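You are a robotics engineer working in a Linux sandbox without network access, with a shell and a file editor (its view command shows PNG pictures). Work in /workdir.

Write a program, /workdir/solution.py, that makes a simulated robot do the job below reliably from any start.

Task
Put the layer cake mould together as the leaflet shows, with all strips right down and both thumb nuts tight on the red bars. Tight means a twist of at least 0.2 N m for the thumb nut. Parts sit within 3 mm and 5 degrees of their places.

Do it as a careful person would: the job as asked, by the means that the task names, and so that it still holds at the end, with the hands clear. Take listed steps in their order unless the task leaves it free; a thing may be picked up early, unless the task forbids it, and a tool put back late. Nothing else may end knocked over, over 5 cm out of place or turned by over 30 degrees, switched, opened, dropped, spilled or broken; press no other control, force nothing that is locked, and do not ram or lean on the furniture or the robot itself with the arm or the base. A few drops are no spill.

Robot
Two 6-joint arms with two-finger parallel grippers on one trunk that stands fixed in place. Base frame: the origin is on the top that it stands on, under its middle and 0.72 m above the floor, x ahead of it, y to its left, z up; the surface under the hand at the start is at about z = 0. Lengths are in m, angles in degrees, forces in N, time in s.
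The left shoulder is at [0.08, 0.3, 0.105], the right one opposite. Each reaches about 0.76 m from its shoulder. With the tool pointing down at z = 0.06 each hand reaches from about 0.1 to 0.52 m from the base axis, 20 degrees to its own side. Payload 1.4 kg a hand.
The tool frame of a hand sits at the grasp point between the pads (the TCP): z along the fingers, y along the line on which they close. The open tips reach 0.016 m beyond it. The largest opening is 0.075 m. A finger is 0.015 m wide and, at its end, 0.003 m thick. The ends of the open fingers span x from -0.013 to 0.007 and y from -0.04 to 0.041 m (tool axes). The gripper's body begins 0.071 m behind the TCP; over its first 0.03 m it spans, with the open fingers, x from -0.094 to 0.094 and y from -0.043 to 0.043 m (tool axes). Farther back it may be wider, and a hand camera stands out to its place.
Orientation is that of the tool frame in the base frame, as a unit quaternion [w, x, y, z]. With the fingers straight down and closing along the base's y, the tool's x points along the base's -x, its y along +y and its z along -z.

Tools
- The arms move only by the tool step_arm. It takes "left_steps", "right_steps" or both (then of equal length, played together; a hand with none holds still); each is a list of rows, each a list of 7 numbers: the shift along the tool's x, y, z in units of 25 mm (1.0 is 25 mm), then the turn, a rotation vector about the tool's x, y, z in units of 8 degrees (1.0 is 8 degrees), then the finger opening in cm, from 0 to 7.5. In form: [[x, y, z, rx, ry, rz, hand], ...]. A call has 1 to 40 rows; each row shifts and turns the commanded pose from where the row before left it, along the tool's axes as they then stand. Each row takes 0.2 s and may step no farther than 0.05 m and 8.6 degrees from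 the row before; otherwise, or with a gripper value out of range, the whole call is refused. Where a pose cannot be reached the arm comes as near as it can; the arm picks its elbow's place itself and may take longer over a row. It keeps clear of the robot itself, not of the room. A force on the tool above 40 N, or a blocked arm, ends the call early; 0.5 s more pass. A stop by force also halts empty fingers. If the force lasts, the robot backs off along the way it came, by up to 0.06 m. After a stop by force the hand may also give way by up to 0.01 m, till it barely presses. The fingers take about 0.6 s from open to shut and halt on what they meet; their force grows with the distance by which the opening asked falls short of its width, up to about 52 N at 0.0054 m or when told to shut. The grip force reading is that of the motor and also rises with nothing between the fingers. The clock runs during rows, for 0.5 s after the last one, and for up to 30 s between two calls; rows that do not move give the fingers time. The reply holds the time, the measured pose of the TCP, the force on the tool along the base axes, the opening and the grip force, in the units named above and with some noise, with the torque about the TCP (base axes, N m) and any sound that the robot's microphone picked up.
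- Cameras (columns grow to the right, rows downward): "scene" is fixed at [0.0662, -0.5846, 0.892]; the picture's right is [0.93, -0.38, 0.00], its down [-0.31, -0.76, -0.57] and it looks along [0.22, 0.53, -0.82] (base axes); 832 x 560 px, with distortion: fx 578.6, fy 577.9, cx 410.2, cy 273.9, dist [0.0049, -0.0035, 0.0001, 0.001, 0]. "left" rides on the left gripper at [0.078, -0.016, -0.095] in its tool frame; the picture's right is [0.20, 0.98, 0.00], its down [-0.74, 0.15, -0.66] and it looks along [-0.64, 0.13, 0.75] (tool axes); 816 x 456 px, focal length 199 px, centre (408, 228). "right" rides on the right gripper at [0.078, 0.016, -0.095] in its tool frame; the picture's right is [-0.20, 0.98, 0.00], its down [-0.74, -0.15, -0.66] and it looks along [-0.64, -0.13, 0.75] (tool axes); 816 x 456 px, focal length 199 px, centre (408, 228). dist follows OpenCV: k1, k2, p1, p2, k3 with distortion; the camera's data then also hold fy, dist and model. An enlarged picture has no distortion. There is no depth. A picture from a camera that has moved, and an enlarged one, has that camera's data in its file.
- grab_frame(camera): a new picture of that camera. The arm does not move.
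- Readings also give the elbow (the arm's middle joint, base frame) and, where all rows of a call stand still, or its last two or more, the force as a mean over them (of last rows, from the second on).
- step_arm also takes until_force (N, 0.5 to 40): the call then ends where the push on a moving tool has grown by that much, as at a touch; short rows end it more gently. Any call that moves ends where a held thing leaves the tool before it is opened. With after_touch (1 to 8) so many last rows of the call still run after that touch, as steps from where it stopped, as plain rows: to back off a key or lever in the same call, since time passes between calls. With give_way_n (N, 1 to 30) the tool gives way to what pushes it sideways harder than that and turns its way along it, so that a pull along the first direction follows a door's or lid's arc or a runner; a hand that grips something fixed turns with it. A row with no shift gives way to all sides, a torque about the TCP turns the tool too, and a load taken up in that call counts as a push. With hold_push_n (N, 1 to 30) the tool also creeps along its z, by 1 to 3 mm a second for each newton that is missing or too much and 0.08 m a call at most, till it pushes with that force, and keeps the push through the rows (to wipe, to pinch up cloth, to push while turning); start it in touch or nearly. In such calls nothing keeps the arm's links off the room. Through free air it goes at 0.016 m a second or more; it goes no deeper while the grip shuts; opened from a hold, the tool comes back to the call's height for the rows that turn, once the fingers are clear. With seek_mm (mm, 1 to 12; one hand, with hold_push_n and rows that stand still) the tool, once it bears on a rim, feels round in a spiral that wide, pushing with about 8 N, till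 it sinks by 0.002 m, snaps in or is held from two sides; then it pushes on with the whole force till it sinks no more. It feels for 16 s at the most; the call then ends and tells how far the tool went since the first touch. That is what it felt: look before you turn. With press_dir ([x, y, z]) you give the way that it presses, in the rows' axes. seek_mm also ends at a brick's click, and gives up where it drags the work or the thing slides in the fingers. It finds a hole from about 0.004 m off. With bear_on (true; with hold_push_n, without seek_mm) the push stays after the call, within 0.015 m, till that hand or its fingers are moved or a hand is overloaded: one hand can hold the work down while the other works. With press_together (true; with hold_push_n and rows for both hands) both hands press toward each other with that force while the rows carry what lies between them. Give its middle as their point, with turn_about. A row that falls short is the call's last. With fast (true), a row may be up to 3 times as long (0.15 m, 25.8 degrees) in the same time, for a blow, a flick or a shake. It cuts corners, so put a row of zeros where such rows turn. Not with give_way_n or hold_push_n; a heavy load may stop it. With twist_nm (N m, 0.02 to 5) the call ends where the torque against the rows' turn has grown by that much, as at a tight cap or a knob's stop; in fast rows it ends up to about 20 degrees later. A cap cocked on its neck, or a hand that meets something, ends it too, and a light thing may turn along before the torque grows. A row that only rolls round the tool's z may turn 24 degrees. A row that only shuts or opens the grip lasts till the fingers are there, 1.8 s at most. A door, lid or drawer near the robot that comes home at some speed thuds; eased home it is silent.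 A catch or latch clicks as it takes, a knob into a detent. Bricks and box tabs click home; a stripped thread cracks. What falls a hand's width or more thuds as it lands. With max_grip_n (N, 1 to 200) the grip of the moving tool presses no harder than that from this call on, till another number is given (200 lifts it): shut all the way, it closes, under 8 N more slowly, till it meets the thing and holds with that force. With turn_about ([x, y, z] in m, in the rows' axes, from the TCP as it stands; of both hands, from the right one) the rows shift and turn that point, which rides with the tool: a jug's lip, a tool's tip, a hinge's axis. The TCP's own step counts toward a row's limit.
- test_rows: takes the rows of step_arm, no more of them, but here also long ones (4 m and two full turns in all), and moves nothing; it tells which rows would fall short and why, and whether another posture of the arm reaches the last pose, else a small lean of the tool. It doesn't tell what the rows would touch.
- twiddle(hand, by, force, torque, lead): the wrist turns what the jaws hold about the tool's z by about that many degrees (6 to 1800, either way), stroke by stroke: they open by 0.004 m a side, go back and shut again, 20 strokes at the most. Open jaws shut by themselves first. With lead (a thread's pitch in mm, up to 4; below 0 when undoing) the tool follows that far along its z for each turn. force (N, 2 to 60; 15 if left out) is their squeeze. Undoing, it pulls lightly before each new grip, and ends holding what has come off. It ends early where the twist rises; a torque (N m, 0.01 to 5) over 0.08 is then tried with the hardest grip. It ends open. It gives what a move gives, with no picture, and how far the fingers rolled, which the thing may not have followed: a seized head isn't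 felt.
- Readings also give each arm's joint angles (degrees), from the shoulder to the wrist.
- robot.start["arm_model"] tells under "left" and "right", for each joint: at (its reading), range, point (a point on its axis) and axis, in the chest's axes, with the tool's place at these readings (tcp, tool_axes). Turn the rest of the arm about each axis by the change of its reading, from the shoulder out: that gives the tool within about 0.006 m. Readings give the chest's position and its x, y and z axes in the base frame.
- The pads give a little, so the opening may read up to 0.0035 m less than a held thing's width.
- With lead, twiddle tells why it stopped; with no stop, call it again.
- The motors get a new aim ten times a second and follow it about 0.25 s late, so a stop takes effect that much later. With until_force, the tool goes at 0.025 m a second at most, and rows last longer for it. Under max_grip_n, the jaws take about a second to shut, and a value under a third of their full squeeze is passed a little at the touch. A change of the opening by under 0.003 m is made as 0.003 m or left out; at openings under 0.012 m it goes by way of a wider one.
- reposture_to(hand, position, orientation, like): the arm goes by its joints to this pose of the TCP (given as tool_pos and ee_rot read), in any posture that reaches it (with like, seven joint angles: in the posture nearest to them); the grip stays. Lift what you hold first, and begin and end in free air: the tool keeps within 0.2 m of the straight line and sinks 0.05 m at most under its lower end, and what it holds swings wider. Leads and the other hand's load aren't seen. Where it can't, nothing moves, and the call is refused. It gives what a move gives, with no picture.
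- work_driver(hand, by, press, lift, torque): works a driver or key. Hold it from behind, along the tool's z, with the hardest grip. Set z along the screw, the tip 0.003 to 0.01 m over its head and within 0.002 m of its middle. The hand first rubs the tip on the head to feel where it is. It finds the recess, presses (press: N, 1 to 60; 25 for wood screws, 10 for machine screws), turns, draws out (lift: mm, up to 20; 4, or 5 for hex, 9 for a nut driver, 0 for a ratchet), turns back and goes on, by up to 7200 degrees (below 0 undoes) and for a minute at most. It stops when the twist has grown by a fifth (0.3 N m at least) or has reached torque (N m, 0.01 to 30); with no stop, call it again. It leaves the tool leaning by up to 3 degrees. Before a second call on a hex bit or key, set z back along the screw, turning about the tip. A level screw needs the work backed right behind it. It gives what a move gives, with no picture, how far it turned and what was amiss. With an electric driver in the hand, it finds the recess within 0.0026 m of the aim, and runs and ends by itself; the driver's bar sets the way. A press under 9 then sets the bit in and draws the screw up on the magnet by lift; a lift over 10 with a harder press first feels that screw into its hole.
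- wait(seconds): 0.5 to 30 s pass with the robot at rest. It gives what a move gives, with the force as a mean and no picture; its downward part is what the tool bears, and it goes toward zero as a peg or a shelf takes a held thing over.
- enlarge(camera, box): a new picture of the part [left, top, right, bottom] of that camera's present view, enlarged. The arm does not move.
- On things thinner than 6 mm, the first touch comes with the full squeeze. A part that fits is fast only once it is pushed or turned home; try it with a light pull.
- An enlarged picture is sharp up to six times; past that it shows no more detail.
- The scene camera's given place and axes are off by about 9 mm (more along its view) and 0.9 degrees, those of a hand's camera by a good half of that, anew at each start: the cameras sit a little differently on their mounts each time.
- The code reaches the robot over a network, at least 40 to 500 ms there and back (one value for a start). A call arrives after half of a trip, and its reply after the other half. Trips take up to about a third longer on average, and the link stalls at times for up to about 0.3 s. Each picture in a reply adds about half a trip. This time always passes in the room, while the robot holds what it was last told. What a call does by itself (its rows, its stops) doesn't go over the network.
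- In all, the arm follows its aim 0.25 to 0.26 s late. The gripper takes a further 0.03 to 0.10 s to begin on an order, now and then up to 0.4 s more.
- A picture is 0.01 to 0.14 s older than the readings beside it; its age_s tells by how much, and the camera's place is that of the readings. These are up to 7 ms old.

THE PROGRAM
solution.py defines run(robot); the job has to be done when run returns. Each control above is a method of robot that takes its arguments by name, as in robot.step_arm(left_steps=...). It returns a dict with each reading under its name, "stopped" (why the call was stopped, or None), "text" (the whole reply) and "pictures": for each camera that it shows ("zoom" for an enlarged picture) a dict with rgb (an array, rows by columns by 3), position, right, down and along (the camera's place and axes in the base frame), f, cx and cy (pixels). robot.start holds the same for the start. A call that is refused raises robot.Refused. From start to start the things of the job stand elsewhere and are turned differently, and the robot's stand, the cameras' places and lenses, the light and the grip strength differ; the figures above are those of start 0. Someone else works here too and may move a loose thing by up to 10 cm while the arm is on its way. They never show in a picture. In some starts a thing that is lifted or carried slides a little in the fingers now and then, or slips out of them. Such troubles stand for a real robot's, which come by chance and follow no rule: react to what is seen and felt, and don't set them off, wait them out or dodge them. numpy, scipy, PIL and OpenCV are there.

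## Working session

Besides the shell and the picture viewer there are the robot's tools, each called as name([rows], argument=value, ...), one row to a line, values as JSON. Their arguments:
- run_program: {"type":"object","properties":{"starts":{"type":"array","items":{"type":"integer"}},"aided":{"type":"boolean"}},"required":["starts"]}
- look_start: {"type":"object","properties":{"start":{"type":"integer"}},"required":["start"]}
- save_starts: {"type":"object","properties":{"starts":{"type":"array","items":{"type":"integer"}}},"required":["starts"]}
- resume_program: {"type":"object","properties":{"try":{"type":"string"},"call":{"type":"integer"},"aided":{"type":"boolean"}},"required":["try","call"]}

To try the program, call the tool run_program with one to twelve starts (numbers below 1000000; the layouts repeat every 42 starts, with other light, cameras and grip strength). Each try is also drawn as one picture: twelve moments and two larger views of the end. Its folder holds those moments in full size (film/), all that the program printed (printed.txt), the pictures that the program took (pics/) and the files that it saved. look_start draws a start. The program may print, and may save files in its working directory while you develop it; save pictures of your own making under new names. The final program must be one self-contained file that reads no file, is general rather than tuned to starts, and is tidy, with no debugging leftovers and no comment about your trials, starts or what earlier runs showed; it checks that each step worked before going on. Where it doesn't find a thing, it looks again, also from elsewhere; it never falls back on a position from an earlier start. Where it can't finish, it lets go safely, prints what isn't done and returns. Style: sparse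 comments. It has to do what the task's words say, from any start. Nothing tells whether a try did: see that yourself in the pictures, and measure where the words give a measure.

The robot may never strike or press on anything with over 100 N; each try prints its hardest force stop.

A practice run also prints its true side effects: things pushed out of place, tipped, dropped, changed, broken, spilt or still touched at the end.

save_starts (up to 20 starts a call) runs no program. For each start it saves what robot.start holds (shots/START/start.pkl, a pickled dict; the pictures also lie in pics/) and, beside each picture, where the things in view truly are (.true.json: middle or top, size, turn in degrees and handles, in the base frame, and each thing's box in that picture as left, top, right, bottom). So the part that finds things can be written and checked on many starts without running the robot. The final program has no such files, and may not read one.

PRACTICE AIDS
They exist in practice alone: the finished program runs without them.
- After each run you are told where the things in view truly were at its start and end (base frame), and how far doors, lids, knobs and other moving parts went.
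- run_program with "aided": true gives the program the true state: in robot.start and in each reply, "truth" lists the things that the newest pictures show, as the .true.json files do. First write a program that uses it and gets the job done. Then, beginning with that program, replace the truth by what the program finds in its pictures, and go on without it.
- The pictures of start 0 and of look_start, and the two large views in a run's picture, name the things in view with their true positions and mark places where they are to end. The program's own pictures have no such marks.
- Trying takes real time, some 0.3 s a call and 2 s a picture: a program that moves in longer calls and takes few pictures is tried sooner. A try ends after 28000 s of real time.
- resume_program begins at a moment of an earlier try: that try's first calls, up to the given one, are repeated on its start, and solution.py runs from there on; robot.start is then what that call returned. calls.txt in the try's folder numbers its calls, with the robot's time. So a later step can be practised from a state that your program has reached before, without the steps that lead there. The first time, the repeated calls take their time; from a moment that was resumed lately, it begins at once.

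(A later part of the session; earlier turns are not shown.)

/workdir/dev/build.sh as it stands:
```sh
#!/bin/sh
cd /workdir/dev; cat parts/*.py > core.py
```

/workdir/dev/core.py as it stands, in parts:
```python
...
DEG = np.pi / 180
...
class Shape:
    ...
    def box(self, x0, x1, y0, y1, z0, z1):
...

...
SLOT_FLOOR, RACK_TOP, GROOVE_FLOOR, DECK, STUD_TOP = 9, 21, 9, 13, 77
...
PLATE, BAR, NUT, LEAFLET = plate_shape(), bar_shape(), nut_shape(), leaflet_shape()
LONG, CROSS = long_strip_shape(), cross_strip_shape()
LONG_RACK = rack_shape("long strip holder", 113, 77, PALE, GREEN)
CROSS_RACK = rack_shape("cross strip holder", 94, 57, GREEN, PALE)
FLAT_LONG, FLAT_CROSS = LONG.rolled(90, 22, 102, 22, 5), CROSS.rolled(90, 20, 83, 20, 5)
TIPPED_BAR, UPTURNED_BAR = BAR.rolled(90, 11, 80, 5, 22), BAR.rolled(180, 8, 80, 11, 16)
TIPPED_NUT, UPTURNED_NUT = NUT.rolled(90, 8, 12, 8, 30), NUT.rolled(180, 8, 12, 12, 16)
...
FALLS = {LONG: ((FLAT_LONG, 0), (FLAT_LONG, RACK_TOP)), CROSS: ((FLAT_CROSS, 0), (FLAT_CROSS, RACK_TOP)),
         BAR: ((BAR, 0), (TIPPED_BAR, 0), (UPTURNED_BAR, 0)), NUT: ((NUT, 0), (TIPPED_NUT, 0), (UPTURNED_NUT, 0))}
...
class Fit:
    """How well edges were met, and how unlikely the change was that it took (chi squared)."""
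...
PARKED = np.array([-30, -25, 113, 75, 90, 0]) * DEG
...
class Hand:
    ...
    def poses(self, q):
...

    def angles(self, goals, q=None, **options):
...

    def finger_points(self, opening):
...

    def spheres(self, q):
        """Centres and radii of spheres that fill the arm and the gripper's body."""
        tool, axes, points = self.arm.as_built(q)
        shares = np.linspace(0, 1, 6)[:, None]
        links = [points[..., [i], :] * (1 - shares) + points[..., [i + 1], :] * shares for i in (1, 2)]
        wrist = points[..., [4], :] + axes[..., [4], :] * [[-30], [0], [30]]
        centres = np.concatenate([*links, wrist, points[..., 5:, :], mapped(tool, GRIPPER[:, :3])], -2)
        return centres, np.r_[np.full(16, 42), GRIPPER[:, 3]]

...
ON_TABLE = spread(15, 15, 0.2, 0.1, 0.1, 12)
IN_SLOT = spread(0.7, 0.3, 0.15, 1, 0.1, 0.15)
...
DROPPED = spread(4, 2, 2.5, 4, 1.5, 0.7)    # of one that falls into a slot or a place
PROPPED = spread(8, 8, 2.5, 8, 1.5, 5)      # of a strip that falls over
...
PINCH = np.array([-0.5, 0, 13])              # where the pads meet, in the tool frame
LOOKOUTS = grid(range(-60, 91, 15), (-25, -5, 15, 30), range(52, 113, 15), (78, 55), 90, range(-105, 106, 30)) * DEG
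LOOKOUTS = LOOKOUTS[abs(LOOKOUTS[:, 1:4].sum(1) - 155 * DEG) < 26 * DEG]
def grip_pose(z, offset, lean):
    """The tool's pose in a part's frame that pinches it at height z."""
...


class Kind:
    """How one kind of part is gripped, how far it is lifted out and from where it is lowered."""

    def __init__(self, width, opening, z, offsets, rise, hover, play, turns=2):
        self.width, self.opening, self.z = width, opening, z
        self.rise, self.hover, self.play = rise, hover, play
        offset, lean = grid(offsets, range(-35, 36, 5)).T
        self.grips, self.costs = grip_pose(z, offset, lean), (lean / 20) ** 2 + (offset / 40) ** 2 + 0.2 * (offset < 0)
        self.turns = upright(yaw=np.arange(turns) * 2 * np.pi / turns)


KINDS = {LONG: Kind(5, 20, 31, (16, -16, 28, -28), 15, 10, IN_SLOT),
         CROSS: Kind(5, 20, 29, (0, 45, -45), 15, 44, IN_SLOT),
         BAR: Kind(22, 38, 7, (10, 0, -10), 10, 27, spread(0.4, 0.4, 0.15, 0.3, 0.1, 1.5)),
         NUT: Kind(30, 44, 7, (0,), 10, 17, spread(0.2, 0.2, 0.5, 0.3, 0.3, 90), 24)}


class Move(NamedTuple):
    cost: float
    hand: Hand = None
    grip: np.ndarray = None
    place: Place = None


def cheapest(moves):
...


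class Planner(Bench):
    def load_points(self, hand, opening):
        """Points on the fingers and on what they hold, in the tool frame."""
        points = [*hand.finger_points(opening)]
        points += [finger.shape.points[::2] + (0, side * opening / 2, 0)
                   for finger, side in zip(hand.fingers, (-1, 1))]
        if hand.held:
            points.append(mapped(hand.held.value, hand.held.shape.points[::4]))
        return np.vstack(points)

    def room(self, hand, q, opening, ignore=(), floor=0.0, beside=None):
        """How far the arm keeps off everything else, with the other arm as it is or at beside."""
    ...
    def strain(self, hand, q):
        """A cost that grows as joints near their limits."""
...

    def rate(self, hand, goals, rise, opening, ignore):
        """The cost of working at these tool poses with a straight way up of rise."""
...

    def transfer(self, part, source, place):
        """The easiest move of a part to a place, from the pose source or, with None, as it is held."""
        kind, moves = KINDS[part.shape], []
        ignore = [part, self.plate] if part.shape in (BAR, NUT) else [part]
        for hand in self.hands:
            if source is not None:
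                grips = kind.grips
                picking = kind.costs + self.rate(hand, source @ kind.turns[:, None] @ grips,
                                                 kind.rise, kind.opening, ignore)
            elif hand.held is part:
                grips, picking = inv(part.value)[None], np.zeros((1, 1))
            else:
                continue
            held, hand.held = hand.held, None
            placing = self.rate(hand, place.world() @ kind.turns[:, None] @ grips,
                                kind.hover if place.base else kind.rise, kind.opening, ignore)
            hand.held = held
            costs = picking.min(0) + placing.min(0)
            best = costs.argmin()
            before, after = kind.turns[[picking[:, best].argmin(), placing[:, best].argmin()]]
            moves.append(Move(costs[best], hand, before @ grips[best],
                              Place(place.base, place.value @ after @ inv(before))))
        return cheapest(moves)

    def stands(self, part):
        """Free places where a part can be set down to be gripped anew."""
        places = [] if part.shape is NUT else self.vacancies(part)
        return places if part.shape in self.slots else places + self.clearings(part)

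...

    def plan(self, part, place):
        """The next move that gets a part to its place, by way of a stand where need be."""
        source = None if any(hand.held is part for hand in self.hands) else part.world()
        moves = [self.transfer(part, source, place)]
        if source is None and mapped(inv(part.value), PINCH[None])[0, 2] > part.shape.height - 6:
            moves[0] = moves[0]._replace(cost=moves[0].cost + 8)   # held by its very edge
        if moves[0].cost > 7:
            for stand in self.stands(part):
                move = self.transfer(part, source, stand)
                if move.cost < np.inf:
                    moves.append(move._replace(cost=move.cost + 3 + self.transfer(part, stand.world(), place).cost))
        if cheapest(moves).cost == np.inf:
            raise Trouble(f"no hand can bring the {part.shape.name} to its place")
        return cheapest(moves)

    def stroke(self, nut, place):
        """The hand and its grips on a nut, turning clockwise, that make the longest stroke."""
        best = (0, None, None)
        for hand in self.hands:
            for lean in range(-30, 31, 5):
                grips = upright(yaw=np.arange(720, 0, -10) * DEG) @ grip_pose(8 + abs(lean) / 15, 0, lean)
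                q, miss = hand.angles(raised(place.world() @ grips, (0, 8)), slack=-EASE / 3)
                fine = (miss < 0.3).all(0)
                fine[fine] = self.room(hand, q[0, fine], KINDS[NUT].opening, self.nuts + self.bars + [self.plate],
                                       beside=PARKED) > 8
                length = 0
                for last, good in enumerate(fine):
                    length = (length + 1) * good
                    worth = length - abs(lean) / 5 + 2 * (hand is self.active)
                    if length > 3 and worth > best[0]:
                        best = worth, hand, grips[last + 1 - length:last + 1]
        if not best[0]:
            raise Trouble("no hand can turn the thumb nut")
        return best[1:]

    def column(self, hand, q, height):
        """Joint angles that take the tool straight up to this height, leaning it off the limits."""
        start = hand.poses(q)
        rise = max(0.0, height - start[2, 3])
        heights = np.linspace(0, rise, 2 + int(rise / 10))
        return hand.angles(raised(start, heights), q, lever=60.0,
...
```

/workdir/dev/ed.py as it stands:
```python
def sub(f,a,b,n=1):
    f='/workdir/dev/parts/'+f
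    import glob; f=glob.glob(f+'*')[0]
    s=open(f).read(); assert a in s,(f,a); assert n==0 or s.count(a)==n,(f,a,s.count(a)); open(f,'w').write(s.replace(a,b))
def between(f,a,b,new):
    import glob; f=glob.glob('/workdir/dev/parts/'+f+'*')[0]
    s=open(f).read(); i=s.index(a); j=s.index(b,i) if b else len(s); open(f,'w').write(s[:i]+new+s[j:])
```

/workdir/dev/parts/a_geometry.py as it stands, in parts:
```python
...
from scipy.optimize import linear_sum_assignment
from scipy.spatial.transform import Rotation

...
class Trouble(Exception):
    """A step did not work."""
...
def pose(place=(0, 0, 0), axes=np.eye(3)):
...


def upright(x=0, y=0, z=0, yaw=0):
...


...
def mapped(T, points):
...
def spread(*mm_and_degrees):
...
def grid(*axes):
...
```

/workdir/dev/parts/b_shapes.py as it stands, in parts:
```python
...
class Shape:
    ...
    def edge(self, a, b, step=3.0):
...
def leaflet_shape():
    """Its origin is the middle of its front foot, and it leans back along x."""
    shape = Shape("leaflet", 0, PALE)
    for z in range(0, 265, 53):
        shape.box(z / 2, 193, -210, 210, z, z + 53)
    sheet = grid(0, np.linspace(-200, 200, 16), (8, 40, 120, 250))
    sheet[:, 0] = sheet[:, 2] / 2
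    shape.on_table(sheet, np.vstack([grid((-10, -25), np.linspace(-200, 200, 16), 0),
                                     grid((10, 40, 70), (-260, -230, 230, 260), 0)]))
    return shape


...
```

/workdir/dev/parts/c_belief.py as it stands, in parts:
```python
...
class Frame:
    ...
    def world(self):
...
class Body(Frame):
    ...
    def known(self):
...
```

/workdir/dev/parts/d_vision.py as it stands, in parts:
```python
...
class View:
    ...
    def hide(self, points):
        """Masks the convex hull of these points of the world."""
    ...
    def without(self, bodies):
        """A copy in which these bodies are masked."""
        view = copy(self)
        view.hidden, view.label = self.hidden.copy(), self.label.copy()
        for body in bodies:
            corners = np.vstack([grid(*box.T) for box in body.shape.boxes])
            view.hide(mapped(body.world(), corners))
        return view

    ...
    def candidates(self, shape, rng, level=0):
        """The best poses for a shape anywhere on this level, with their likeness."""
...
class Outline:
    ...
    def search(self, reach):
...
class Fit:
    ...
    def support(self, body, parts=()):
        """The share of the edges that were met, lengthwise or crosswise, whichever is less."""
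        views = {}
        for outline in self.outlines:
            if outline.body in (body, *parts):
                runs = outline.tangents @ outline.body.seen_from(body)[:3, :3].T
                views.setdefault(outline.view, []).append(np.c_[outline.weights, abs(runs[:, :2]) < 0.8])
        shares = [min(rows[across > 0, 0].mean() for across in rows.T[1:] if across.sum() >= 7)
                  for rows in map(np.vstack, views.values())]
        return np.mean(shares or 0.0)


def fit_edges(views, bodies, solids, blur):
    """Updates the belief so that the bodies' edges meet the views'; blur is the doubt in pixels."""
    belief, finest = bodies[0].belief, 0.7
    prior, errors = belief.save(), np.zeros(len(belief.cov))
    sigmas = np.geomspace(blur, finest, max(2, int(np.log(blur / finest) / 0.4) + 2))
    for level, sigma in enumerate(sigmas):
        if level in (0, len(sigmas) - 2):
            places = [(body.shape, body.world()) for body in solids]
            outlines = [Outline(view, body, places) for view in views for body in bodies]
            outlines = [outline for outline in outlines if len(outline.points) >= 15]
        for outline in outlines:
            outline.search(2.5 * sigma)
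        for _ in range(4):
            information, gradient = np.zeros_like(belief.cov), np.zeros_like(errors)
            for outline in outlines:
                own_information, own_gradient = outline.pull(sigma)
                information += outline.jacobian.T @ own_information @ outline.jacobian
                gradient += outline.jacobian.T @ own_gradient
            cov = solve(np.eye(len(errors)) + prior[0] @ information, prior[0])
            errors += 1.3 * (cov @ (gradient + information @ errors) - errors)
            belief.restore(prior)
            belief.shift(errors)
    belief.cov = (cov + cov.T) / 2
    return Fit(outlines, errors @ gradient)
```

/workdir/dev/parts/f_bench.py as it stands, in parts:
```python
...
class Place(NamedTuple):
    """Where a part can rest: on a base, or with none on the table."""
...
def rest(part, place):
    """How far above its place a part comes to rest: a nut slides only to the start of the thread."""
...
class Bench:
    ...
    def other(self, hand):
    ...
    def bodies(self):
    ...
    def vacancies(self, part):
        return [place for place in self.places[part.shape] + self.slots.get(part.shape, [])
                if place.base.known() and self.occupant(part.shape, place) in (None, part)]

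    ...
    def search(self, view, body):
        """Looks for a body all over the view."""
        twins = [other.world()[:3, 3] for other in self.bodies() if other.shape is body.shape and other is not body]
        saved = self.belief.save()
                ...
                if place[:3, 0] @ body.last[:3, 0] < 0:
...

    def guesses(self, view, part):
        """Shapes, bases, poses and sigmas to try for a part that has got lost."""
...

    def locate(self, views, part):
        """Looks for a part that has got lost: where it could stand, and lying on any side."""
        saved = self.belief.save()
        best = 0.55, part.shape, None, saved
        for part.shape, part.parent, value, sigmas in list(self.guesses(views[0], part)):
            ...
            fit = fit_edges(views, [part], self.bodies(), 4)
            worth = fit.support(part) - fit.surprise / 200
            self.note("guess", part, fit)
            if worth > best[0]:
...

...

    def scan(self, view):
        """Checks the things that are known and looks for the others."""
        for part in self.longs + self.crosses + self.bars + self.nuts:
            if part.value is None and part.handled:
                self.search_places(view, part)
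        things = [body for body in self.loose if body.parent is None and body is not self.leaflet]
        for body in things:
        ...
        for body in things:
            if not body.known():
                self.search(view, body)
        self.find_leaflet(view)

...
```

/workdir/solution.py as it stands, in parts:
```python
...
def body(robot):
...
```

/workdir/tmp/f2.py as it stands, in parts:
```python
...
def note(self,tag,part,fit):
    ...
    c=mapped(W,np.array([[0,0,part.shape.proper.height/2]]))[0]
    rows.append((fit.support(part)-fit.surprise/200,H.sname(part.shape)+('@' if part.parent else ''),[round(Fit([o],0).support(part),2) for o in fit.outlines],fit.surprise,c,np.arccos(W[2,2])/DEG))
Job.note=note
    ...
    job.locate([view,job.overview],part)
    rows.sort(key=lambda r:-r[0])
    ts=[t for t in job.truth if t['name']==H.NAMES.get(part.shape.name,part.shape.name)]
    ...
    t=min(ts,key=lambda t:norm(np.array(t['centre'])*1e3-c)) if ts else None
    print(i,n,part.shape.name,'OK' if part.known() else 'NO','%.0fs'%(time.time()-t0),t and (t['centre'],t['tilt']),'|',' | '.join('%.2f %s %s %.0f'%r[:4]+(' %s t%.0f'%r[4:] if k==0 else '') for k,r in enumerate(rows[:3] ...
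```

```bash
cd /workdir/dev; cat > /tmp/e.py <<'EOF'
from ed import *
sub('d','''        shares = [min(rows[across > 0, 0].mean() for across in rows.T[1:] if across.sum() >= 7)
                  for rows in map(np.vstack, views.values())]
        return np.mean(shares or 0.0)
''','''        tables = [np.vstack(rows) for rows in views.values()]
        shares = [min(rows[across > 0, 0].mean() for across in rows.T[1:] if across.sum() >= 7) for rows in tables]
        return np.average(shares, weights=list(map(len, tables))) if tables else 0.0
''')
sub('d','return Fit(outlines, errors @ gradient)','return Fit(outlines, abs(errors @ gradient))')
between('f','    def guesses','    def locate','''    def level(self, place):
        """The height of what lies under a pose: a strip holder or the table."""
        return RACK_TOP * any((abs((inv(rack.world()) @ place)[:2, 3]) < rack.shape.boxes[0, 1, :2]).all()
                              for rack in self.bodies() if rack.shape in (LONG_RACK, CROSS_RACK))

    def guesses(self, view, part):
        """Shapes, bases, poses and sigmas to try for a part that has got lost."""
        for place in self.vacancies(part):
            for lift in (rest(part, place), RACK_TOP - SLOT_FLOOR):
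                yield part.shape, place.base, place.value @ upright(z=lift), DROPPED
        view = view.without(body for body in self.bodies() if body.shape.proper in (part.shape, LEAFLET))
        for shape, level in FALLS[part.shape]:
            for likeness, place in view.candidates(shape, self.rng, level)[:2]:
                if likeness > 0.8 and self.level(place) == level:
                    for turn in upright(yaw=(0, np.pi)):
                        yield shape, None, place @ turn, PROPPED if part.shape in self.slots else ON_TABLE

''')
sub('f','best = 0.55, part.shape, None, saved','best = 0.6, part.shape, None, saved')
EOF
PYTHONPATH=/workdir/dev python /tmp/e.py; ./build.sh; cd /workdir/tmp; sed -i 's/\[round(Fit(\[o\],0).support(part),2) for o in fit.outlines\]/"+".join("%.2f\/%d"%(Fit([o],0).support(part),len(o.points)) for o in fit.outlines)/; s/np.arccos(W\[2,2\])/np.arccos(np.clip(W[2,2],-1,1))/' f2.py
sed -i "s/    rows.sort(key=lambda r:-r\[0\])/    rows.sort(key=lambda r:-r[0]);rows[1:]=[r for r in rows[1:] if r[1]!=rows[0][1] or norm(r[4]-rows[0][4])>3 or r[0]<rows[0][0]-.1]/; s/rows\[:3\]/rows[:2]/; s/part.shape.name,'OK'/part.shape.name[:3],'OK'/" f2.py
(python f2.py 'range(6)' > a.txt &  python f2.py 'range(6,12)' > b.txt; wait); cat a.txt b.txt | grep -E "cla|thu" | cut -c1-170;  cat a.txt b.txt | grep -E "^(0|1|5|6|7|9) .*(lon|cro)" | cut -c1-170
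```

```text
0 0100 cla OK 7s ([0.546, -0.296, 0.008], 180) | 0.68 UPTURNED_BAR 0.64/261+0.80/262 7 [ 549.8 -289.9    8.2] t180 | 0.68 BAR 0.66/246+0.77/244 6
0 0103 cla OK 7s ([0.546, -0.296, 0.008], 180) | 0.69 BAR 0.72/229+0.76/244 11 [ 549.  -288.8    7.6] t0 | 0.67 UPTURNED_BAR 0.72/239+0.79/262 17
0 0122 thu OK 4s ([0.452, 0.194, 0.014], 90) | 0.70 TIPPED_NUT 0.69/114+0.73/112 1 [450.4 199.1  14.9] t90 | 0.58 TIPPED_NUT 0.56/114+0.62/119 2
0 0125 thu OK 4s ([0.452, 0.194, 0.014], 90) | 0.72 TIPPED_NUT 0.75/100+0.72/112 3 [449.1 197.9  15. ] t90 | 0.58 TIPPED_NUT 0.59/125+0.59/114 3
1 0108 thu OK 6s ([0.604, 0.133, 0.008], 0) | 0.81 UPTURNED_NUT 0.82/124+0.80/122 0 [751.2  76.4   8. ] t180 | 0.74 NUT 0.73/113+0.79/115 4
1 0111 thu OK 6s ([0.604, 0.133, 0.008], 0) | 0.77 UPTURNED_NUT 0.72/119+0.82/123 1 [752.4  74.5   8. ] t180 | 0.67 NUT 0.61/121+0.76/116 3
2 0100 cla OK 6s ([0.362, -0.145, 0.008], 0) | 0.88 BAR 0.88/227+0.84/40 0 [ 362.  -131.5    8. ] t0 | 0.61 UPTURNED_BAR 0.59/239+0.77/38 2
2 0103 cla OK 8s ([0.362, -0.145, 0.008], 0) | 0.79 BAR 0.79/244+0.84/40 0 [ 362.3 -131.4    8. ] t0 | 0.52 UPTURNED_BAR 0.56/262+0.23/40 0
3 0100 cla OK 5s ([0.477, -0.248, 0.008], 0) | 0.84 BAR 0.84/246+0.86/33 0 [ 479.2 -253.3    8. ] t0 | 0.57 UPTURNED_BAR 0.55/262+0.77/28 1
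3 0103 cla OK 10s ([0.477, -0.248, 0.008], 0) | 0.79 BAR 0.78/246+0.86/33 0 [ 479.2 -253.6    8. ] t0 | 0.56 UPTURNED_BAR 0.55/262+0.68/29 1
3 0122 thu NO 3s ([0.511, 0.096, 0.008], 0) | 0.49 TIPPED_NUT 0.62/115+0.42/110 6 [508.9  93.   15. ] t90 | 0.49 TIPPED_NUT 0.60/106+0.38/100 1
3 0125 thu NO 3s ([0.511, 0.096, 0.008], 0) | 0.09 NUT@ 0.07/68+0.12/117 1 [329.7  62.9  77.9] t1 | 0.09 NUT@ 0.09/115 1
4 0100 cla OK 5s ([0.455, -0.298, 0.008], 0) | 0.85 BAR 0.87/246+0.84/245 0 [ 462.4 -290.4    8. ] t0 | 0.45 TIPPED_BAR 0.57/262+0.41/256 8
4 0103 cla OK 6s ([0.455, -0.298, 0.008], 0) | 0.84 BAR 0.85/245+0.84/245 0 [ 462.3 -290.4    8. ] t0 | 0.59 UPTURNED_BAR 0.64/262+0.55/261 1
4 0123 thu OK 3s ([0.557, 0.024, 0.008], 0) | 0.80 NUT 0.83/110+0.78/107 1 [560.1  32.3   8. ] t0 | 0.57 TIPPED_NUT 0.66/122+0.56/115 8
4 0126 thu NO 13s ([0.557, 0.024, 0.008], 0) | 0.24 TIPPED_NUT 0.47/92+0.35/97 33 [ 305.5 -232.6   15. ] t90 | 0.23 TIPPED_NUT 0.44/110+0.46/110 45
5 0101 cla OK 5s ([0.362, -0.252, 0.008], 0) | 0.86 BAR 0.87/227+0.86/247 1 [ 366.5 -251.6    7.9] t0 | 0.56 TIPPED_BAR 0.54/239+0.63/262 5
5 0104 cla OK 6s ([0.362, -0.252, 0.008], 0) | 0.85 BAR 0.86/245+0.86/247 1 [ 367.  -251.9    7.9] t0 | 0.56 TIPPED_BAR 0.50/261+0.63/262 1
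5 0123 thu OK 3s ([0.502, 0.325, 0.008], 0) | 0.85 UPTURNED_NUT 0.85/120 0 [634.2 349.8   8. ] t180 | 0.80 NUT 0.80/117 1
5 0126 thu OK 4s ([0.502, 0.325, 0.008], 0) | 0.83 UPTURNED_NUT 0.83/122 0 [632.9 352.7   8. ] t180 | 0.79 NUT 0.79/117 0
6 0107 cla OK 6s ([0.406, -0.367, 0.008], 0) | 0.83 BAR 0.86/247+0.76/110 0 [ 415.3 -362.2    8. ] t0 | 0.43 UPTURNED_BAR 0.51/262+0.50/130 15
6 0110 cla OK 5s ([0.406, -0.367, 0.008], 0) | 0.82 BAR 0.86/228+0.74/112 0 [ 415.8 -362.     8. ] t0 | 0.59 UPTURNED_BAR 0.62/246+0.59/118 5
6 0127 thu OK 5s ([0.55, 0.007, 0.008], 180) | 0.83 UPTURNED_NUT 0.82/119+0.84/123 1 [555.9  13.2   8. ] t180 | 0.82 NUT 0.80/119+0.84/112 0
6 0130 thu OK 5s ([0.55, 0.007, 0.008], 180) | 0.85 UPTURNED_NUT 0.85/124+0.84/123 0 [556.3  13.1   8. ] t180 | 0.84 NUT 0.85/114+0.84/112 1
7 0100 cla OK 7s ([0.377, -0.442, 0.008], 0) | 0.78 BAR 0.81/246+0.75/245 0 [ 366.2 -439.5    8. ] t0 | 0.46 UPTURNED_BAR 0.48/262+0.48/261 4
7 0103 cla OK 6s ([0.377, -0.442, 0.008], 0) | 0.81 BAR 0.87/227+0.76/245 0 [ 366.  -439.4    8.1] t0 | 0.53 UPTURNED_BAR 0.59/239+0.49/261 1
7 0122 thu NO 3s ([0.505, 0.037, 0.008], 0) | 0.57 UPTURNED_NUT 0.67/115+0.50/115 3 [499.5  38.3   8. ] t180 | 0.07 TIPPED_NUT 0.12/96+0.03/111 1
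7 0125 thu OK 8s ([0.505, 0.037, 0.008], 0) | 0.74 NUT 0.78/107+0.71/108 1 [494.9  39.5   8. ] t0 | 0.56 UPTURNED_NUT 0.60/116+0.55/118 3
8 0098 cla OK 6s ([0.415, -0.328, 0.008], 0) | 0.83 BAR 0.84/231+0.82/245 0 [ 420.2 -318.3    8. ] t0 | 0.46 TIPPED_BAR 0.49/239+0.49/259 6
8 0101 cla OK 8s ([0.415, -0.328, 0.008], 0) | 0.83 BAR 0.85/219+0.82/245 0 [ 419.9 -318.3    8. ] t0 | 0.54 UPTURNED_BAR 0.59/190+0.57/261 9
8 0121 thu OK 4s ([0.555, 0.014, 0.008], 180) | 0.84 UPTURNED_NUT 0.83/123+0.85/123 0 [549.7  26.8   8. ] t180 | 0.79 NUT 0.75/113+0.84/113 1
8 0124 thu OK 4s ([0.555, 0.014, 0.008], 180) | 0.84 UPTURNED_NUT 0.84/123+0.84/123 0 [549.6  27.1   8. ] t180 | 0.79 NUT 0.77/115+0.82/112 1
9 0100 cla OK 5s ([0.368, -0.383, 0.008], 0) | 0.83 BAR 0.88/246+0.78/245 0 [ 378.1 -371.8    8. ] t0 | 0.47 TIPPED_BAR 0.57/262+0.45/261 8
9 0103 cla OK 27s ([0.368, -0.383, 0.008], 0) | 0.81 BAR 0.85/244+0.78/245 0 [ 378.1 -371.5    8. ] t0 | 0.53 UPTURNED_BAR 0.60/262+0.59/262 13
10 0102 cla OK 5s ([0.431, -0.12, 0.008], 180) | 0.62 UPTURNED_BAR 0.61/262+0.84/19 1 [ 420.8 -124.4    8. ] t180 | 0.49 BAR 0.47/246+0.83/19 1
10 0105 cla OK 6s ([0.431, -0.12, 0.008], 180) | 0.72 UPTURNED_BAR 0.71/262+0.84/19 0 [ 420.2 -124.1    8. ] t180 | 0.66 BAR 0.68/244+0.35/15 0
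10 0124 thu OK 12s ([0.583, 0.328, 0.008], 0) | 0.79 NUT 0.78/117+0.79/118 0 [577.9 320.6   8. ] t0 | 0.60 UPTURNED_NUT 0.61/115+0.60/116 2
10 0127 thu OK 4s ([0.583, 0.328, 0.008], 0) | 0.75 NUT 0.71/110+0.79/119 0 [578.3 320.1   8. ] t0 | 0.54 UPTURNED_NUT 0.57/118+0.59/115 8
11 0100 cla NO 5s ([0.373, -0.069, 0.011], 90) | 0.54 TIPPED_BAR 0.66/239+0.08/60 1 [371.9 -67.4  10.9] t90 | 0.49 BAR 0.59/231+0.10/55 1
11 0103 cla NO 5s ([0.373, -0.069, 0.011], 90) | 0.58 TIPPED_BAR 0.70/239+0.09/60 0 [372.4 -68.   11. ] t90 | 0.49 BAR 0.58/227+0.10/55 0
11 0122 thu OK 1s ([0.532, 0.281, 0.008], 0) | 0.78 NUT 0.81/110+0.76/120 1 [529.4 281.7   8. ] t0 | 0.58 UPTURNED_NUT 0.65/124+0.52/120 0
11 0125 thu OK 1s ([0.532, 0.281, 0.008], 0) | 0.78 NUT 0.78/120+0.78/120 1 [529.5 281.9   8. ] t0 | 0.60 UPTURNED_NUT 0.59/124+0.66/119 5
0 0058 lon OK 5s ([0.166, 0.329, 0.003], 90) | 0.82 FLAT_LONG 0.79/341+0.85/336 0 [164.9 330.6   2.4] t91 | 0.43 LONG@ 0.41/347+0.51/239 3
0 0061 lon OK 10s ([0.166, 0.329, 0.003], 90) | 0.77 FLAT_LONG 0.76/347+0.82/338 4 [163.8 329.9   2.7] t90 | 0.43 LONG@ 0.38/279+0.55/244 7
0 0080 cro OK 9s ([0.261, -0.321, 0.035], 4) | 0.83 FLAT_CROSS 0.85/15 4 [ 265.8 -302.     1.7] t92 | 0.64 CROSS@ 0.66/201 5
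0 0083 cro OK 2s ([0.261, -0.321, 0.035], 4) | 0.71 CROSS@ 0.73/189 3 [ 265.6 -315.    28.1] t2 | 0.67 CROSS@ 0.74/211 14
1 0056 lon OK 11s ([0.293, 0.133, 0.043], 0) | 0.73 LONG@ 0.78/327+0.48/60 1 [292.4 128.2  43.3] t3 | 0.52 FLAT_LONG 0.71/148+0.70/156 37
1 0059 lon OK 6s ([0.293, 0.133, 0.043], 0) | 0.77 LONG@ 0.84/329+0.52/57 5 [291.5 129.7  45.1] t1 | 0.63 LONG@ 0.83/259+0.54/56 29
1 0078 cro OK 5s ([0.249, -0.408, 0.024], 90) | 0.83 FLAT_CROSS 0.82/309+0.85/309 1 [ 236.6 -412.8   23.7] t91 | 0.42 FLAT_CROSS 0.36/190+0.49/190 0
1 0081 cro OK 5s ([0.249, -0.408, 0.024], 90) | 0.86 FLAT_CROSS 0.87/253+0.85/309 0 [ 236.4 -412.2   23.8] t92 | 0.44 CROSS@ 0.57/235+0.44/319 11
5 0058 lon OK 5s ([0.272, 0.373, 0.027], 78) | 0.63 FLAT_LONG 0.87/154+0.06/52 7 [273.1 372.1  27.3] t79 | 0.28 LONG@ 0.28/25 0
5 0061 lon OK 7s ([0.272, 0.373, 0.027], 78) | 0.62 FLAT_LONG 0.81/224+0.23/82 6 [272.4 373.5  27.6] t79 | 0.53 LONG@ 0.54/90 1
5 0080 cro OK 2s ([0.228, -0.119, 0.029], 9) | 0.74 CROSS@ 0.77/194+0.75/194 4 [ 231.9 -118.8   28.2] t8 | 0.06 CROSS@ 0.05/256+0.09/72 0
5 0083 cro OK 6s ([0.228, -0.119, 0.029], 9) | 0.70 CROSS@ 0.65/190+0.77/194 3 [ 232.5 -118.8   28.1] t7 | 0.53 CROSS@ 0.59/215+0.73/219 26
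6 0056 lon OK 4s ([0.26, 0.18, 0.031], 0) | 0.84 LONG@ 0.84/247+0.83/245 0 [267.1 184.2  30.2] t0 | 0.72 LONG@ 0.84/251+0.82/253 23
6 0059 lon OK 4s ([0.26, 0.18, 0.031], 0) | 0.77 LONG@ 0.73/238+0.83/248 1 [266.6 184.1  30.8] t1 | 0.72 FLAT_LONG 0.79/117+0.85/36 17
6 0087 cro OK 10s ([0.26, -0.371, 0.024], 90) | 0.71 FLAT_CROSS 0.72/285+0.70/127 0 [ 270.  -366.5   23. ] t91 | 0.44 FLAT_CROSS 0.43/212+0.47/92 1
6 0090 cro OK 7s ([0.26, -0.371, 0.024], 90) | 0.76 FLAT_CROSS 0.81/201+0.69/126 0 [ 269.2 -366.    24.3] t89 | 0.46 FLAT_CROSS 0.45/196+0.50/126 1
7 0058 lon NO 2s ([0.189, 0.087, 0.027], 77) | 0.58 FLAT_LONG 0.70/227+0.58/202 14 [178.   89.4  27.4] t78 | 0.30 LONG@ 0.52/232+0.32/253 22
7 0061 lon OK 9s ([0.189, 0.087, 0.027], 77) | 0.69 FLAT_LONG 0.81/191+0.59/170 4 [178.8  89.9  24.8] t79 | 0.32 FLAT_LONG 0.50/230+0.24/231 10
7 0080 cro OK 1s ([0.24, -0.434, 0.041], 0) | 0.71 CROSS@ 0.77/270+0.76/261 12 [ 229.  -431.8   40.4] t0
7 0083 cro OK 3s ([0.24, -0.434, 0.041], 0) | 0.61 CROSS@ 0.60/186+0.67/190 5 [ 232.2 -440.9   36.5] t4 | 0.60 CROSS@ 0.72/214+0.75/198 27
9 0058 lon NO 8s ([0.277, 0.243, 0.031], 0) | 0.40 LONG@ 0.39/49+0.52/151 17 [385.4 -55.2  27.8] t13 | 0.39 LONG@ 0.26/108+0.61/229 22
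9 0061 lon OK 6s ([0.42, 0.324, 0.003], 90) | 0.86 FLAT_LONG 0.87/189+0.86/305 0 [404.5 337.8   1.7] t93 | 0.39 FLAT_LONG 0.34/190+0.42/330 0
9 0080 cro OK 5s ([0.211, -0.312, 0.024], 90) | 0.80 FLAT_CROSS 0.81/313+0.81/311 1 [ 218.8 -306.9   23. ] t93 | 0.46 CROSS@ 0.41/179+0.53/178 2
9 0083 cro OK 9s ([0.211, -0.312, 0.024], 90) | 0.83 FLAT_CROSS 0.87/279+0.80/279 0 [ 218.4 -307.7   22.9] t89 | 0.33 FLAT_CROSS 0.33/288+0.32/288 0
```

```bash
cd /workdir/dev; cat > /tmp/e.py <<'EOF'
from ed import *
sub('b','''    sheet = grid(0, np''','''    for z in (5, 260):
        shape.edge((z / 2, -210, z), (z / 2, 210, z))
    sheet = grid(0, np''')
sub('d','''            corners = np.vstack([grid(*box.T) for box in body.shape.boxes])
            view.hide(mapped(body.world(), corners))
''','''            view.hide(mapped(body.world(), body.shape.points))
''')
sub('f','''            worth = fit.support(part) - fit.surprise / 200
''','''            seen = sum(len(outline.points) for outline in fit.outlines)
            worth = fit.support(part) - fit.surprise / 300 - 10 / (seen + 1)
''')
sub('f','best = 0.6, part.shape, None, saved','best = 0.55, part.shape, None, saved')
between('f','    def scan','        things =','''    def scan(self, view):
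        """Checks the things that are known and looks for the others."""
''')
sub('f','''            if not body.known():
                self.search(view, body)
''','''            if not body.known() and not body.handled:
                self.search(view, body)
''')
sub('f','''        return [place for place in self.places[part.shape] + self.slots.get(part.shape, [])
''','''        return [place for place in self.places.get(part.shape, []) + self.slots.get(part.shape, [])
''')
sub('f','''if other.shape is body.shape and other is not body]''','''if other.shape.proper is body.shape]''')

# planning
between('g','class Kind','class Move','''class Kind:
    """How one kind of part is gripped, how far it is lifted out and from where it is lowered."""

    def __init__(self, width, opening, z, offsets, rise=15, hover=15, play=None, turns=2, press=0):
        self.width, self.opening, self.z = width, opening, z
        self.rise, self.hover, self.play, self.press = rise, hover, play, press
        offset, lean = grid(offsets, range(-35, 36, 5)).T
        self.grips = grip_pose(z, offset, lean)
        self.costs = ((lean - LEVEL_TIPS * (press > 0)) / 20) ** 2 + (offset / 40) ** 2 + 0.2 * (offset < 0)
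        self.turns = upright(yaw=np.arange(turns) * 2 * np.pi / turns)


# A flat strip is so low that the fingers have to be pressed down beside it.
KINDS = {LONG: Kind(5, 20, 31, (16, -16, 28, -28), 15, 10, IN_SLOT),
         CROSS: Kind(5, 20, 29, (0, 45, -45), 15, 44, IN_SLOT),
         BAR: Kind(22, 38, 7, (10, 0, -10), 10, 27, spread(0.4, 0.4, 0.15, 0.3, 0.1, 1.5)),
         NUT: Kind(30, 44, 7, (0,), 10, 17, spread(0.2, 0.2, 0.5, 0.3, 0.3, 90), 24),
         FLAT_LONG: Kind(44, 60, 8, (28, -28, 75, -75), press=7.5),
         FLAT_CROSS: Kind(40, 56, 8, (0, 45, -45), press=7.5),
         TIPPED_BAR: Kind(10, 28, 11, (40, -40)), UPTURNED_BAR: Kind(22, 38, 6, (40, -40)),
         TIPPED_NUT: Kind(16, 32, 22, (0,)), UPTURNED_NUT: Kind(30, 44, 7, (0,), turns=24)}


''')
sub('g','''LOOKOUTS = grid(''','''LEVEL_TIPS = 13                              # the lean in degrees at which the fingers' ends are level
LOOKOUTS = grid(''')
sub('g','''class Move(NamedTuple):
''','''class Move(NamedTuple):
    """A hand takes a part to a place or, with none, passes it to the other hand."""
''')
between('g','    def transfer','    def stands','''    def grip_costs(self, hand, part, place, grips, rise):
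        """The cost of each grip on a part that lies at the pose place, for each way round."""
        kind = KINDS[part.shape]
        ignore = [part] if part.shape.proper in self.slots else [part, self.plate]
        held, hand.held = hand.held, None
        costs = self.rate(hand, place @ kind.turns[:, None] @ grips, rise, kind.opening, ignore)
        hand.held = held
        return costs

''')
between('g','    def grip_costs','    def stands','''    def grip_costs(self, hand, part, shape, place, grips, rise):
        """The cost of each grip on a part that lies in this shape at this pose, for each way round."""
        kind, ignore = KINDS[shape], [part] if shape.proper in self.slots else [part, self.plate]
        held, hand.held = hand.held, None
        costs = self.rate(hand, place @ kind.turns[:, None] @ grips, rise, kind.opening, ignore)
        hand.held = held
        return costs

    def transfer(self, part, source, place):
        """The easiest move of a part to a place, from the pose source or, with None, as it is held."""
        kind, moves = KINDS[part.shape], []
        for hand in self.hands:
            if source is not None:
                grips = kind.grips
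                picking = kind.costs + self.grip_costs(hand, part, part.shape, source, grips, kind.rise)
            elif hand.held is part:
                grips, picking = inv(part.value)[None], np.zeros((1, 1))
            else:
                continue
            placing = np.zeros((1, len(grips))) if place is None else self.grip_costs(
                hand, part, part.shape, place.world(), grips, kind.hover if place.base else kind.rise)
            costs = picking.min(0) + placing.min(0)
            best = costs.argmin()
            before, after = kind.turns[[picking[:, best].argmin(), placing[:, best].argmin()]]
            moves.append(Move(costs[best], hand, before @ grips[best],
                              place and Place(place.base, place.value @ after @ inv(before))))
        return cheapest(moves)

''')
between('g','    def plan','    def stroke','''    def plan(self, part, place):
        """The next move that gets a part to its place, by way of a stand or the other hand where need be."""
        source = None if any(hand.held is part for hand in self.hands) else part.world()
        if part.shape is not part.shape.proper:
            return self.transfer(part, source, None)
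        moves = [self.transfer(part, source, place)]
        if source is None and mapped(inv(part.value), PINCH[None])[0, 2] > part.shape.height - 6:
            moves[0] = moves[0]._replace(cost=moves[0].cost + 8)   # held by its very edge
        if moves[0].cost > 7:
            for stand in self.stands(part):
                move = self.transfer(part, source, stand)
                if move.cost < np.inf:
                    moves.append(move._replace(cost=move.cost + 3 + self.transfer(part, stand.world(), place).cost))
        if source is None and cheapest(moves).cost == np.inf:
            return self.transfer(part, None, None)
        return cheapest(moves)

    def meeting(self, giver, place):
        """The giver's posture and the other hand's grip for passing a part on, bound for the place."""
        part, taker = giver.held, self.other(giver)
        shape = part.shape.proper
        kind = KINDS[shape]
        grips = part.shape.side @ kind.turns[:, None] @ kind.grips
        given = mapped(inv(part.value), np.vstack(giver.finger_points(giver.gap) + giver.finger_edges(giver.gap)))
        taken = np.vstack(taker.finger_points(kind.opening + WIDER) + taker.finger_edges(kind.opening + WIDER))
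        gaps = KDTree(given).query(mapped(grips, taken))[0].min(-1)
        placing = self.grip_costs(taker, part, shape, place.world(), kind.grips, kind.hover).min(0)
        costs = (kind.costs + np.minimum(placing, 10) + (15 / np.maximum(gaps, 1)) ** 2).ravel()
        choices = self.rng.choice(np.argsort(costs)[:20], 30000)
        grips = grips.reshape(-1, 4, 4)[choices]
        spots = pose(self.rng.uniform((240, -80, 160), (400, 80, 260), (len(grips), 3)),
                     Rotation.random(len(grips), self.rng).as_matrix())
        gives, takes = spots @ inv(part.value), spots @ grips
        toward = np.sign(taker.arm.stand[1, 3])
        facing = (toward * (gives - takes)[:, 1, 2] > 0.5) & (np.maximum(gives, takes)[:, 2, 2] < 0.2)
        (q, miss), (r, misses) = giver.angles(gives[facing]), taker.angles(takes[facing] @ BACK[:, None])
        costs = costs[choices[facing]] + self.strain(giver, q) + self.strain(taker, r).max(0) + miss + misses.max(0)
        for i in np.argsort(costs)[:60]:
            if costs[i] < 30 and min(self.room(giver, q[i], giver.gap, floor=STUD_TOP, beside=PARKED),
                                     self.room(giver, q[i], giver.gap, floor=STUD_TOP, beside=r[0, i]),
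                                     self.room(taker, r[:, i], kind.opening, [part], STUD_TOP, q[i]).min()) > 12:
                return q[i], grips[facing][i]
        raise Trouble(f"the hands can't pass the {shape.name} on")

''')
sub('g','''LOOKOUTS = grid(''','''BACK = upright(z=(0, -25, -50))              # tool poses on the way to a part in the other hand
WIDER = 10                                   # how much more the fingers open for it
LOOKOUTS = grid(''')
sub('a','from scipy.spatial.transform','from scipy.spatial import KDTree\nfrom scipy.spatial.transform')
sub('e','''    def spheres(self, q):''','''    def finger_edges(self, opening):
        return [finger.shape.points[::2] + (0, side * opening / 2, 0) for finger, side in zip(self.fingers, (-1, 1))]

    def spheres(self, q):''')
sub('g','''        points = [*hand.finger_points(opening)]
        points += [finger.shape.points[::2] + (0, side * opening / 2, 0)
                   for finger, side in zip(hand.fingers, (-1, 1))]
''','''        points = hand.finger_points(opening) + hand.finger_edges(opening)
''')
EOF
PYTHONPATH=/workdir/dev python /tmp/e.py; ./build.sh; cd /workdir/tmp; cat > g1.py <<'EOF'
from p2 import *
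np.set_printoptions(precision=0,suppress=True,linewidth=200)
B=world(int(sys.argv[1]));rng=np.random.default_rng(1)
for shape,parts in ((FLAT_LONG,B.longs),(FLAT_CROSS,B.crosses),(TIPPED_BAR,B.bars),(UPTURNED_BAR,B.bars),(TIPPED_NUT,B.nuts),(UPTURNED_NUT,B.nuts),(LONG,B.longs),(CROSS,B.crosses),(BAR,B.bars),(NUT,B.nuts)):
    part=parts[0];kind=KINDS[shape];old=part.parent,part.value
    for k in range(4):
        h=B.hands[k%2];gi=rng.choice(np.argsort(kind.costs)[:len(kind.costs)//2]);G=kind.turns[rng.integers(len(kind.turns))]@kind.grips[gi]
        part.shape=shape;part.parent=h.tool;part.value=inv(G);h.held=part;h.gap=kind.width;t0=time.time()
        try:
            q,g=B.meeting(h,B.places[shape.proper][1]);t=B.other(h);W=h.poses(q)@part.value;r,m=t.angles(W@g)
            print([k for k,v in vars(core).items() if v is shape][0],h.side,G[:3,3],'lean %.0f'%lean(G),'q',q/DEG,'r',r/DEG,'strain %.1f %.1f'%(B.strain(h,q),B.strain(t,r)),'miss %.1f'%m,(inv(shape.side)@g)[:3,3],'lean %.0f'%lean(inv(shape.side)@g),'%.0fs'%(time.time()-t0))
        except Trouble as e: print(shape.name,h.side,G[:3,3],e)
        h.held=None
    part.shape=shape.proper;part.parent,part.value=old
print(h.arm.low/DEG,h.arm.high/DEG)
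EOF
python g1.py 0
```

```text
FLAT_LONG left [-22.   0.  20.] lean 30 q [54.  7. 78. 64. 70. 47.] r [ 35. -44. 128.  34.  66.  31.] strain 0.0 0.0 miss 0.0 [-32.   0.  43.] lean 15 3s
FLAT_LONG right [23. -0. 20.] lean 20 q [ 73.  -8. 108.  63. 112. -80.] r [ 37.  21.  84.  49.  23. -11.] strain 0.0 0.1 miss 0.0 [-16.   0.  44.] lean 0 3s
FLAT_LONG left [-30.   0.  21.] lean 10 q [ 81. -25. 119.  51. 126. -98.] r [38.  7. 86. 47. 44. 22.] strain 0.1 0.0 miss 0.0 [17. -0. 44.] lean 5 3s
FLAT_LONG right [78. -0. 21.] lean 15 q [ 72. -44. 139.  33. 104. -99.] r [41. 17. 76. 54. 61. 38.] strain 0.1 0.0 miss 0.0 [-14.   0.  44.] lean 5 3s
FLAT_CROSS left [ 0.  0. 21.] lean 0 q [ 80.  -9. 110.  59. 128. -93.] r [ 32.  -2. 113.   8.  32.  25.] strain 0.0 0.0 miss 0.0 [43. -0. 42.] lean 5 3s
FLAT_CROSS right [-44.   0.  21.] lean 0 q [18. 12. 83. 49. 49. 12.] r [ 44.  -1. 108.  17.  88.  47.] strain 0.0 0.0 miss 0.0 [ 3.  0. 42.] lean 10 3s
FLAT_CROSS left [ 6. -0. 20.] lean 30 q [ 62.  -6. 133. -20. 148.  54.] r [17. 19. 96. 50. 40. 92.] strain 0.0 0.0 miss 0.0 [-44.   0.  42.] lean 0 3s
FLAT_CROSS right [ 0.  0. 21.] lean 0 q [ 32.  21.  70.  63.  37. -37.] r [ 74.   3. 120.  20. 147. -95.] strain 0.0 0.0 miss 0.0 [42. -0. 42.] lean 10 3s
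TIPPED_BAR left [-38.   0.  24.] lean 10 q [ 32.  -8. 106.  70.  55. -15.] r [  66.  -11.  118.   26.   84. -104.] strain 0.0 0.3 miss 0.0 [18.  0. 17.] lean 35 3s
TIPPED_BAR right [-38.   0.  24.] lean 5 q [18. 15. 82. 61. 57. 31.] r [ 38.   9. 100.  25.  61.  54.] strain 0.0 0.0 miss 0.0 [14.  0. 19.] lean 15 3s
TIPPED_BAR left [-44.   0.  23.] lean 15 q [ 63. -21. 131.  17. 115.  74.] r [34. 12. 87. 56. 51. 11.] strain 0.0 0.0 miss 0.0 [10.  0. 20.] lean 0 3s
TIPPED_BAR right [-44.   0.  23.] lean 15 q [ 69. -20. 110.  61. 117. -93.] r [ 41.  -5. 124.  -3.  37.  21.] strain 0.0 0.0 miss 0.0 [14.  0. 19.] lean 15 3s
UPTURNED_BAR left [44.  0. 18.] lean 15 q [ 11. -15. 151. -45.  22.  97.] r [ 31.  11. 126. -44.  36.  95.] strain 0.3 0.0 miss 0.0 [-10.   0.  20.] lean 0 2s
UPTURNED_BAR right [-42.   0.  19.] lean 5 q [ 20. -19. 147. -30.  31. -92.] r [ 29.   7. 135. -57.  34.  99.] strain 0.1 0.1 miss 0.0 [15.  0. 19.] lean 20 2s
UPTURNED_BAR left [-38.   0.  19.] lean 5 q [ 13.  21. 107.  28.  18.  97.] r [ 29.   2. 133. -49.  39. -15.] strain 0.2 0.0 miss 0.0 [ 2. -0. 20.] lean 10 2s
UPTURNED_BAR right [-38.   0.  19.] lean 5 q [ 22.  17. 120. -61.  32.  73.] r [ 16.   6. 138. -65.  29.  71.] strain 0.0 0.0 miss 0.0 [15.  0. 19.] lean 20 2s
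TIPPED_NUT left [ 4.  0. 34.] lean 15 q [ 71. -15. 102.  63. 112. -95.] r [ 35.   2. 102.  42.  39.  89.] strain 0.0 0.0 miss 0.0 [ 0.  2. 20.] lean 5 3s
TIPPED_NUT right [-1.  0. 35.] lean 5 q [ 29. -15. 113.  41.  64.  52.] r [ 40.   2. 100.  37.  42. -42.] strain 0.0 0.0 miss 0.0 [ 1. -4. 19.] lean 15 3s
TIPPED_NUT left [ 4.  0. 34.] lean 15 q [ 80. -12. 124.  40. 147. -80.] r [37. 17. 86. 52. 41. 53.] strain 0.0 0.0 miss 0.0 [ 0.  0. 20.] lean 0 3s
TIPPED_NUT right [ 3.  0. 35.] lean 10 q [ 39. -13. 134. -25.  80.  34.] r [ 22.  -9. 118.  17.  57.  94.] strain 0.0 0.0 miss 0.0 [-0. -3. 20.] lean 15 3s
UPTURNED_NUT left [-0. -0. 20.] lean 0 q [ 31.   2. 136. -65.  22.  48.] r [ 35. -40. 148. -10.  45. -64.] strain 0.1 0.1 miss 0.0 [-0.  0. 20.] lean 0 2s
UPTURNED_NUT right [ 0.  0. 20.] lean 0 q [ 26.  19. 120. -65.  30.  59.] r [ 12.   5. 113.  17.  26.  91.] strain 0.0 0.0 miss 0.0 [ 4.  0. 19.] lean 15 2s
UPTURNED_NUT left [-3.  1. 20.] lean 10 q [ 25.   4. 130. -45.  28.  82.] r [ 23. -16. 139. -35.  30.  -6.] strain 0.0 0.0 miss 0.0 [ 0. -0. 20.] lean 0 2s
UPTURNED_NUT right [ 0. -0. 20.] lean 0 q [ 10.  -2. 105.  43.  27.  20.] r [ 37.   7. 130. -59.  36.  -5.] strain 0.0 0.0 miss 0.0 [-1.  3. 20.] lean 15 2s
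long strip left [-26.   0.  44.] the hands can't pass the long strip on
long strip right [17. -0. 44.] the hands can't pass the long strip onTraceback (most recent call last):
  File "/workdir/tmp/g1.py", line 10, in <module>
    q,g=B.meeting(h,B.places[shape.proper][1]);t=B.other(h);W=h.poses(q)@part.value;r,m=t.angles(W@g)
        ~~~~~~~~~^^^^^^^^^^^^^^^^^^^^^^^^^^^^^
  File "/workdir/dev/core.py", line 1287, in meeting
    (q, miss), (r, misses) = giver.angles(gives[facing]), taker.angles(takes[facing] @ BACK[:, None])
                             ~~~~~~~~~~~~^^^^^^^^^^^^^^^
  File "/workdir/dev/core.py", line 748, in angles
    return self.arm.inverse(goals @ inv(self.tool.value), q, self.arm.as_built, **options)
           ~~~~~~~~~~~~~~~~^^^^^^^^^^^^^^^^^^^^^^^^^^^^^^^^^^^^^^^^^^^^^^^^^^^^^^^^^^^^^^^
  File "/workdir/dev/core.py", line 694, in inverse
    if abs(step).max() < 1e-5:
       ~~~~~~~~~~~~~^^
    return umr_maximum(a, axis, None, out, keepdims, initial, where)
ValueError: zero-size array to reduction operation maximum which has no identity
```

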